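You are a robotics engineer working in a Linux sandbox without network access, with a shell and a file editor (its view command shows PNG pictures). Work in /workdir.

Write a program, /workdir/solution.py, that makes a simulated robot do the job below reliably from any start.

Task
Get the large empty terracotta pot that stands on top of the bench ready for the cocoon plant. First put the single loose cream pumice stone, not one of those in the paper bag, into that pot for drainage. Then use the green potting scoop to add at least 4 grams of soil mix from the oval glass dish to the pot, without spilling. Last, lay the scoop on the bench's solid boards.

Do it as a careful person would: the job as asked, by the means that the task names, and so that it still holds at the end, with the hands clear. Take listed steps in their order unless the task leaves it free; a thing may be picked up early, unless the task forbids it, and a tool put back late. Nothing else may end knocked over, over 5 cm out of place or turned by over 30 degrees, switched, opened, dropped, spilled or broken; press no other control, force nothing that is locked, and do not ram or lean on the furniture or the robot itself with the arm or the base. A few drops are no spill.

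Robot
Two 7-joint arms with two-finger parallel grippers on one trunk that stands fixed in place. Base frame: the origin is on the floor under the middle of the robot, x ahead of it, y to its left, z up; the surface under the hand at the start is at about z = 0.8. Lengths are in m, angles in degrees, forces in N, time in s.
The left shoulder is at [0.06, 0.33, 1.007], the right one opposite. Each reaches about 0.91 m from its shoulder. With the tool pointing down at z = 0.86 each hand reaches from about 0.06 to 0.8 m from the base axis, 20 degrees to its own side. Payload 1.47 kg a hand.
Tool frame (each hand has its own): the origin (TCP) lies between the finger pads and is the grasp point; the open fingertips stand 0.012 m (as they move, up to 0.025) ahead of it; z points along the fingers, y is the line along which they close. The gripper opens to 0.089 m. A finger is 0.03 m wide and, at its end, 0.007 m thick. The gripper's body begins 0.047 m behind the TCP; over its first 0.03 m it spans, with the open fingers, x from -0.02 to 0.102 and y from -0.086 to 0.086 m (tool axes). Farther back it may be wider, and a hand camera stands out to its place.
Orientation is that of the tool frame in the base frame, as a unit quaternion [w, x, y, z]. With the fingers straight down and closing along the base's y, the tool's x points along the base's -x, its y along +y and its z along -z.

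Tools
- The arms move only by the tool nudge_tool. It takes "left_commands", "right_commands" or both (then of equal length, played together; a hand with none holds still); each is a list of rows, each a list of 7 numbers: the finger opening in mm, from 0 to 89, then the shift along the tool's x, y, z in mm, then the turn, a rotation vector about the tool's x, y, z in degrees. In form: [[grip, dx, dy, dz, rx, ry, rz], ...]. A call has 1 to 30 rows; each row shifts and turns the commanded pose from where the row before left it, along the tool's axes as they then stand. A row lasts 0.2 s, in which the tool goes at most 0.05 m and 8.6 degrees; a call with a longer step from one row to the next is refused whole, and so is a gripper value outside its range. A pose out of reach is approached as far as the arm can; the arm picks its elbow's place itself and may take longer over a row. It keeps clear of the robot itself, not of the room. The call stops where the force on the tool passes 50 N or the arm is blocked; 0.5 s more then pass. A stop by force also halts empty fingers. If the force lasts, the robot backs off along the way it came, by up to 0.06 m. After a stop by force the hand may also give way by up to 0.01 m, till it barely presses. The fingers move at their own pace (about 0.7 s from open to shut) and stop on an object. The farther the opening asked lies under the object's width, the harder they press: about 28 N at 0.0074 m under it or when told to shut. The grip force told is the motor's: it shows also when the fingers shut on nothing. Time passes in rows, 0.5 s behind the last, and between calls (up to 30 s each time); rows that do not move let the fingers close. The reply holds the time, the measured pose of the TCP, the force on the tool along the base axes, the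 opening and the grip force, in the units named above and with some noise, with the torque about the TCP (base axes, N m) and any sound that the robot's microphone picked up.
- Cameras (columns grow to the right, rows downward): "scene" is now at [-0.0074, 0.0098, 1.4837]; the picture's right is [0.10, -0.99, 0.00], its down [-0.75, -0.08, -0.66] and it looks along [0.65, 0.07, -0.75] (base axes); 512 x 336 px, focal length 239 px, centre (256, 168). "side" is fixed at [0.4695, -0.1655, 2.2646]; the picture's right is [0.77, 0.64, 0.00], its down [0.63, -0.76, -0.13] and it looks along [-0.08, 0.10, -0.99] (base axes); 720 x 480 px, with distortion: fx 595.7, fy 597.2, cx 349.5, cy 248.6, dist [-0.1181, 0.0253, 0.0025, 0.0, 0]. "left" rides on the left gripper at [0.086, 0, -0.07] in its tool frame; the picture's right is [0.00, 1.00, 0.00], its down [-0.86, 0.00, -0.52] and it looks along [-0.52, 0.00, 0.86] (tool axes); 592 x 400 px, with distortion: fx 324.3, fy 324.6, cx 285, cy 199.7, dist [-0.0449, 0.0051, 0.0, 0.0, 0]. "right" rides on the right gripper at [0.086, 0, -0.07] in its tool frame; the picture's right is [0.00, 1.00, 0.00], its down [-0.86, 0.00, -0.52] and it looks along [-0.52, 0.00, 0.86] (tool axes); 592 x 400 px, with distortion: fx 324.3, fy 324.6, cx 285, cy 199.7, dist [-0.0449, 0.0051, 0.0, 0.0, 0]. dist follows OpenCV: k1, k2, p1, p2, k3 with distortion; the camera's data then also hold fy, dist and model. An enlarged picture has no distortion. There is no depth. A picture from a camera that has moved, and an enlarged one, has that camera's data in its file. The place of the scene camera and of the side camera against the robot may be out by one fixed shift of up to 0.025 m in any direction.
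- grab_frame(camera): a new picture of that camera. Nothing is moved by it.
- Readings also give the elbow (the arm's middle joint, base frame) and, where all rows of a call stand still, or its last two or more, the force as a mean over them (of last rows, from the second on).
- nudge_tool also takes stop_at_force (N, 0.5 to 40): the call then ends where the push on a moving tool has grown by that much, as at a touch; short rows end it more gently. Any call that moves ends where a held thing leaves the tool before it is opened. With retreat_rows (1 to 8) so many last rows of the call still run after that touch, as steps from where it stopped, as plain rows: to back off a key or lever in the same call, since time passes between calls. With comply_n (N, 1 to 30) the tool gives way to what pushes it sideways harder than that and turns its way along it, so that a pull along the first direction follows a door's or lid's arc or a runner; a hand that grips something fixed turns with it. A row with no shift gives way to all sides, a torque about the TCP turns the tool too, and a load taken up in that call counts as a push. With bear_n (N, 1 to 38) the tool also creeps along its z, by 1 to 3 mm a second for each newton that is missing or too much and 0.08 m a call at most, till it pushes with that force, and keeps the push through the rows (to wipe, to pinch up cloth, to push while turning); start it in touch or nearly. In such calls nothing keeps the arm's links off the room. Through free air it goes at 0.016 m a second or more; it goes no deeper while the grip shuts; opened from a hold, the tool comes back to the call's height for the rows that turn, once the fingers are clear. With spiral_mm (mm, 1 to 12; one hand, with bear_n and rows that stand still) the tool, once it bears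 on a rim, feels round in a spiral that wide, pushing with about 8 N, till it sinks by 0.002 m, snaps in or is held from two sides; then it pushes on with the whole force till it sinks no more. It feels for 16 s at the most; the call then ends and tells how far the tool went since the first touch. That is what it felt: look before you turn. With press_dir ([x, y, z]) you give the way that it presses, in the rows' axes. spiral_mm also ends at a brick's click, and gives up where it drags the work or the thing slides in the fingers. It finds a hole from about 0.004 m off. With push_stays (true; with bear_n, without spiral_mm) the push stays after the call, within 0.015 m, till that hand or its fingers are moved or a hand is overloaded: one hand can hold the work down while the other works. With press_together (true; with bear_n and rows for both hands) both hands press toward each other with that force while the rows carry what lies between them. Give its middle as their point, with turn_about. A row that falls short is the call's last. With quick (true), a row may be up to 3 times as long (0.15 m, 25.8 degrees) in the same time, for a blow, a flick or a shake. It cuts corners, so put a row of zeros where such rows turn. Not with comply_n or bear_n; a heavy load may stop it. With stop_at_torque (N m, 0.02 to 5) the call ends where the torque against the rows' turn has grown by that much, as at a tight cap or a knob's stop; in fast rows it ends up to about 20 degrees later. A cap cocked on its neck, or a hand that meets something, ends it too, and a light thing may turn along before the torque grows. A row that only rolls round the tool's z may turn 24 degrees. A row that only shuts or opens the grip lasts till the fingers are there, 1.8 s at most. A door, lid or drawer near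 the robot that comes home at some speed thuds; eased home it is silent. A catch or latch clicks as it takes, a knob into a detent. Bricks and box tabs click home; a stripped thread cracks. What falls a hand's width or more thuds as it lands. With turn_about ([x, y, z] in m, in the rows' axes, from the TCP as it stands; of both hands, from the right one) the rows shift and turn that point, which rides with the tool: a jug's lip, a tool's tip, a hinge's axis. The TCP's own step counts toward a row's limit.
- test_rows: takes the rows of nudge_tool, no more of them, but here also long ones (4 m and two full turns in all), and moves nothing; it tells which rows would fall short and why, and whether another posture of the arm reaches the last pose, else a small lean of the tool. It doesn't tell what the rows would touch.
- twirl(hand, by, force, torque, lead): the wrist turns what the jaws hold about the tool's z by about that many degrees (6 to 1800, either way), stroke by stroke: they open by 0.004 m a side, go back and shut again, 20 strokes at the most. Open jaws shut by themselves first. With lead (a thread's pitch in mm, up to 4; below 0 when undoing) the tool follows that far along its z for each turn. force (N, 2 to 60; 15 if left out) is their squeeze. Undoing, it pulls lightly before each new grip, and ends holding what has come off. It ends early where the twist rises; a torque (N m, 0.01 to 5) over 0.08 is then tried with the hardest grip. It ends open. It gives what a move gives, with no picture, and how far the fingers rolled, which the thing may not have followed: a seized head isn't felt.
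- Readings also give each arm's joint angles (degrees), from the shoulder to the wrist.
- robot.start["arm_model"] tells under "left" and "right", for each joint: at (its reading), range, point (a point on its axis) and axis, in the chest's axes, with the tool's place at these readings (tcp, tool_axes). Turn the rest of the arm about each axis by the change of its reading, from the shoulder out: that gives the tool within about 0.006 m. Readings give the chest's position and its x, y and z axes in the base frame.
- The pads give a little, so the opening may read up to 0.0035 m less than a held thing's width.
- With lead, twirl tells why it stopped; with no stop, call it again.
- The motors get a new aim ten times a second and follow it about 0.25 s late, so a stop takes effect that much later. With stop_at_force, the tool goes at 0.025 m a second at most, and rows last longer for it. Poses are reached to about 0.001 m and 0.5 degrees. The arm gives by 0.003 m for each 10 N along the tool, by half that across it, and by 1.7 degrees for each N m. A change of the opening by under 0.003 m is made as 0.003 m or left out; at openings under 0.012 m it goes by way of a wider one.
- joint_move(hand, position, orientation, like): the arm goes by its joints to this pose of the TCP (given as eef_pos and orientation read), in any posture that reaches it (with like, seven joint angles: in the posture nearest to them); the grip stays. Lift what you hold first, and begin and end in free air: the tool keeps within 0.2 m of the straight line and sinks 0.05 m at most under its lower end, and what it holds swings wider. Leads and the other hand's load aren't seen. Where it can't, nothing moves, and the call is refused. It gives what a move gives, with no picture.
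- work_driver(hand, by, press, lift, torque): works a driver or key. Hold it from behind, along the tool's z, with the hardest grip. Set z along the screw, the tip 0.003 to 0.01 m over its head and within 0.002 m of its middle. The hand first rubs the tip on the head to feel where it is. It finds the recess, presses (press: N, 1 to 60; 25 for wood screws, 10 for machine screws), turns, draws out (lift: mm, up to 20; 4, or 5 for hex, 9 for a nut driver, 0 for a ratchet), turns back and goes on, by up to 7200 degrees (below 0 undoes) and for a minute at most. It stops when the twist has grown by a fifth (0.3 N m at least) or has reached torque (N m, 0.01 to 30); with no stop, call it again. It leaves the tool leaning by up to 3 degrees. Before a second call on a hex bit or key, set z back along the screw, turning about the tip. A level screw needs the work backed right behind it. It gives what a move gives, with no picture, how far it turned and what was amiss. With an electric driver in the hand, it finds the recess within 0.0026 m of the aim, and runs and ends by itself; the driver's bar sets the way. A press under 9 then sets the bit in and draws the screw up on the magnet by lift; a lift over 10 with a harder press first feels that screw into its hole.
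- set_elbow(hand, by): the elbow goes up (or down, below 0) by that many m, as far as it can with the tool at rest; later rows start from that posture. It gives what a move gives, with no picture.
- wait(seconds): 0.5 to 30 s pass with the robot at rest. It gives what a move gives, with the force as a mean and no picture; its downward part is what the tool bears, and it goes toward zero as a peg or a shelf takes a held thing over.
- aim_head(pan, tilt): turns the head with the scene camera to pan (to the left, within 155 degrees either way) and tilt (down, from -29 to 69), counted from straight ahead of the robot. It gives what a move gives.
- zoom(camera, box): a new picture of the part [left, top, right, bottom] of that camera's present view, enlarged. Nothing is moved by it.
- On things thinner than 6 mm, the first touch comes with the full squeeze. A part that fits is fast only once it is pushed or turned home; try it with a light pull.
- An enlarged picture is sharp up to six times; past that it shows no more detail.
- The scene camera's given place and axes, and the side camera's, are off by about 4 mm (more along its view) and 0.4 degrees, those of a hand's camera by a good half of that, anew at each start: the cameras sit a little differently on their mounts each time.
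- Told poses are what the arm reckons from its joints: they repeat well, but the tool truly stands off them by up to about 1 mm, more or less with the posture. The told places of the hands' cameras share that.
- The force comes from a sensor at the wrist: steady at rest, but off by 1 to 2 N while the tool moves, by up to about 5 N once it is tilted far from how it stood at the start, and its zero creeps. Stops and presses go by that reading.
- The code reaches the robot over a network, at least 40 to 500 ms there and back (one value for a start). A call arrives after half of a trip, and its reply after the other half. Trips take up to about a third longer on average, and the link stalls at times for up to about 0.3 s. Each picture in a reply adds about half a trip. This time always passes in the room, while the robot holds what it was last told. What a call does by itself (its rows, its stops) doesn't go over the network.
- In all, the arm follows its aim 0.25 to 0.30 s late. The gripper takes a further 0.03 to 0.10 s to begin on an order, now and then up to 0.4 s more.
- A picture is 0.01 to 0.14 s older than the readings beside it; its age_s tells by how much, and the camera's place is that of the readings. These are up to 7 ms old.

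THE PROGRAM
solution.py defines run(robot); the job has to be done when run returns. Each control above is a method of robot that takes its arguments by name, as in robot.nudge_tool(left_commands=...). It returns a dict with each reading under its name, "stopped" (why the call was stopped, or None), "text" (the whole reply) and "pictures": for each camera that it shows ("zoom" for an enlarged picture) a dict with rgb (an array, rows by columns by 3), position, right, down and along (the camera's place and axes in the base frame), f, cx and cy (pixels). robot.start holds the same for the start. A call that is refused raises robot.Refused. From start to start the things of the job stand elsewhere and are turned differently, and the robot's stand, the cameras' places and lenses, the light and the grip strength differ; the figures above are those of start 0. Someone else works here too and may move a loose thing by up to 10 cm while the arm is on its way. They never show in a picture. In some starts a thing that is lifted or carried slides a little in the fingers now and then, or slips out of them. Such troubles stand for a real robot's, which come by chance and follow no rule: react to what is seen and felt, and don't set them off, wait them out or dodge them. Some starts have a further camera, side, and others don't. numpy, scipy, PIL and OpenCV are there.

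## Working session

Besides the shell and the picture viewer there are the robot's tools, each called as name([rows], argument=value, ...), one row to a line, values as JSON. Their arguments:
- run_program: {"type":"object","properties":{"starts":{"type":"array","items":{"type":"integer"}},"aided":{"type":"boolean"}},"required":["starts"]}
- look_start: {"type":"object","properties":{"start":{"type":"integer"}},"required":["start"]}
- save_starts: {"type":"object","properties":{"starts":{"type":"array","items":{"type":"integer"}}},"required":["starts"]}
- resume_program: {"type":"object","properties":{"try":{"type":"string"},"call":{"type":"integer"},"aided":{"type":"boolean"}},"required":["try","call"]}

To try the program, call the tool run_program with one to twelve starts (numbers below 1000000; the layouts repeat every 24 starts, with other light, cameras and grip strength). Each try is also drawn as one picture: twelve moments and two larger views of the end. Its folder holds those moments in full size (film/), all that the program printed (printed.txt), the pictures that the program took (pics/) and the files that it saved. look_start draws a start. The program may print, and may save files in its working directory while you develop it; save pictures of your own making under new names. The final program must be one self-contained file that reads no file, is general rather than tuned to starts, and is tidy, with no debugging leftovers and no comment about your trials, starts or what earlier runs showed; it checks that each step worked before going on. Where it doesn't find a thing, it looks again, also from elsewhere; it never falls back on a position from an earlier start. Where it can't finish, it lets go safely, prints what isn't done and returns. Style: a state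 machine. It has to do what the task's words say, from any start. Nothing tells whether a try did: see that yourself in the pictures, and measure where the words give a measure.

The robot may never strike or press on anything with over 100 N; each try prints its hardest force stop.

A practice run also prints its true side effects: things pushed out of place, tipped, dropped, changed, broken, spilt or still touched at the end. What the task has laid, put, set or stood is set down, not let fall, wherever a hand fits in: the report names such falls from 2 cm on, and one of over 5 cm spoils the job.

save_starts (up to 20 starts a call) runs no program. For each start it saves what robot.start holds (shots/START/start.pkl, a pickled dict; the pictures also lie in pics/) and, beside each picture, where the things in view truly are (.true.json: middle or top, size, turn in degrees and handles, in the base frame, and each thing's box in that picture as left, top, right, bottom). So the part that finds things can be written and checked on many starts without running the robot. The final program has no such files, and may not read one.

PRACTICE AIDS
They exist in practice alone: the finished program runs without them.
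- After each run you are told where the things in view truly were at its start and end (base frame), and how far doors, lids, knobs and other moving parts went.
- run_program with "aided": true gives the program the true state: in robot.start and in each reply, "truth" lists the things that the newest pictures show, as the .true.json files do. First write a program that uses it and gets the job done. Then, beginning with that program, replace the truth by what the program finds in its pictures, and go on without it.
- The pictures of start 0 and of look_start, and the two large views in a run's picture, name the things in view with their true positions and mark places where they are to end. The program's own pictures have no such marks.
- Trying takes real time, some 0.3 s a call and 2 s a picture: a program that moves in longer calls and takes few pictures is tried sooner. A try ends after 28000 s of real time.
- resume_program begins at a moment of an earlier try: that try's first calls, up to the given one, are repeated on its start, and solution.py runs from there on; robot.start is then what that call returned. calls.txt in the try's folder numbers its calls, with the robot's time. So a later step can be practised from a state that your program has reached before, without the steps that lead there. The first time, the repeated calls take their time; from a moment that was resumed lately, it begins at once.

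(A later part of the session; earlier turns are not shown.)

View /tmp/a.png

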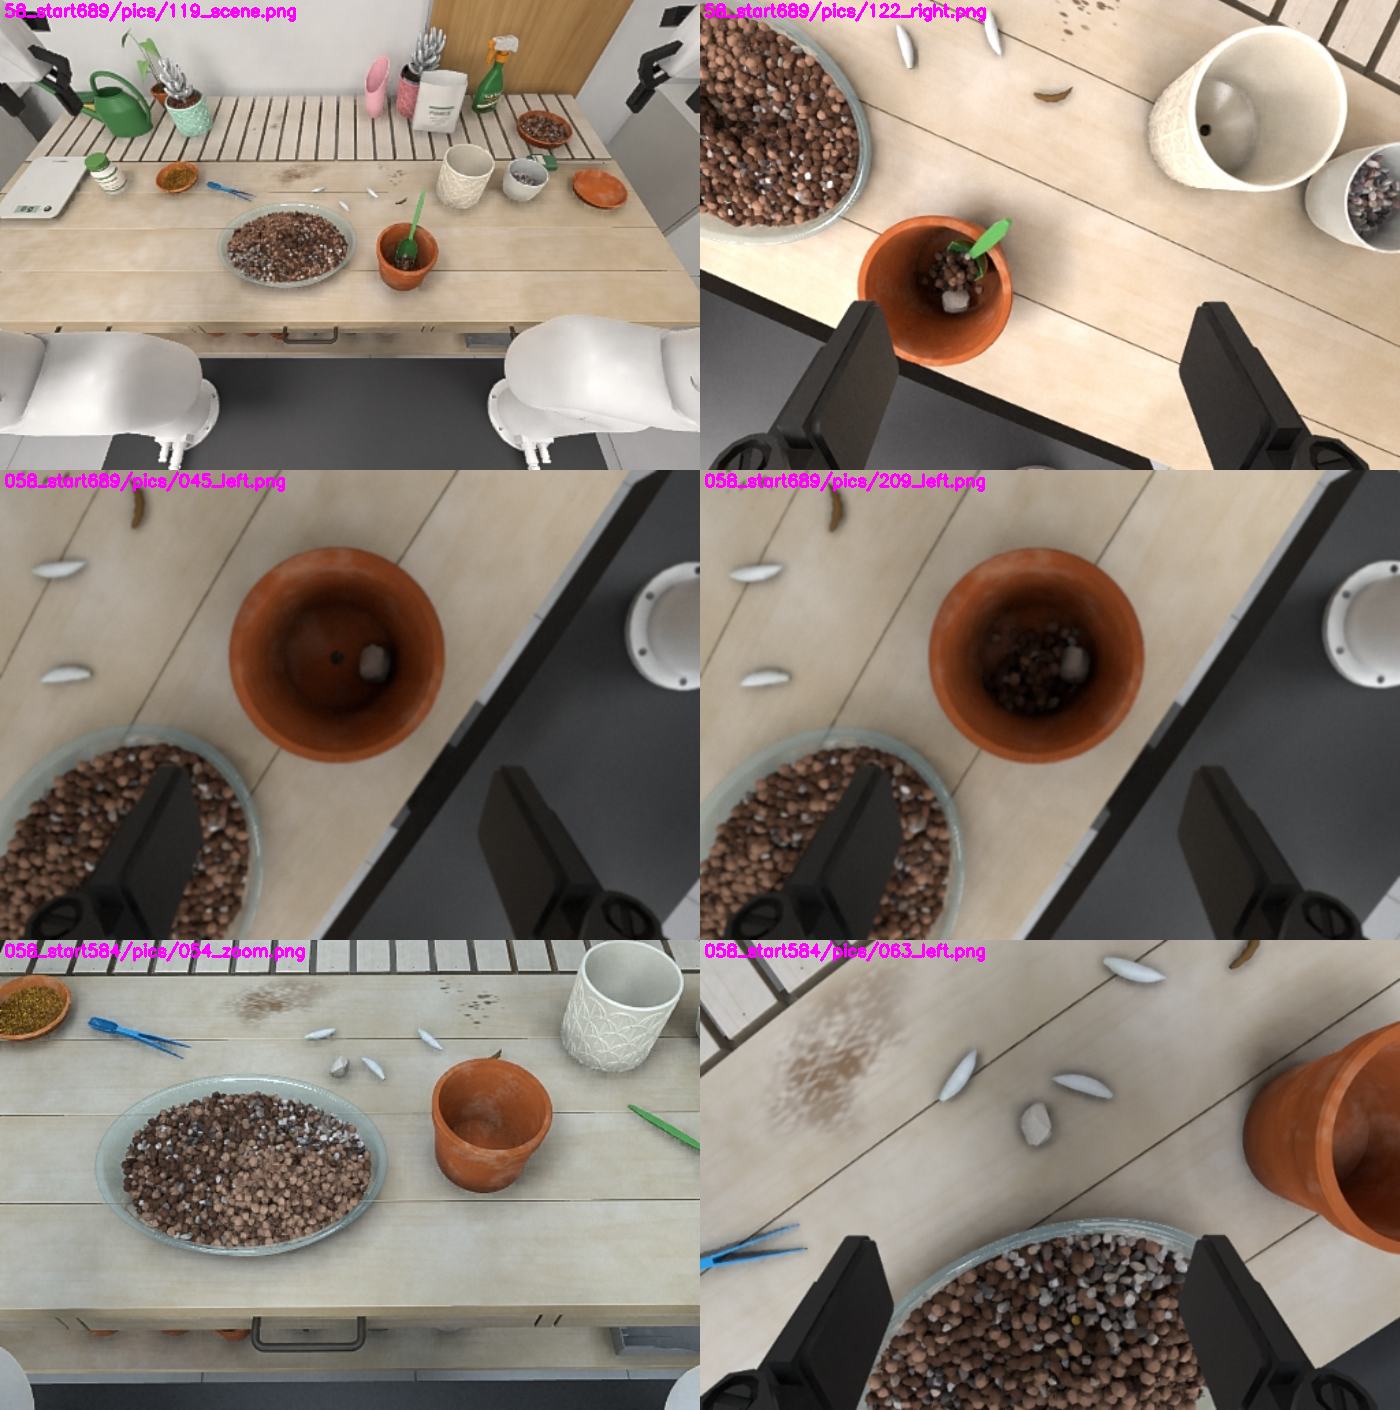

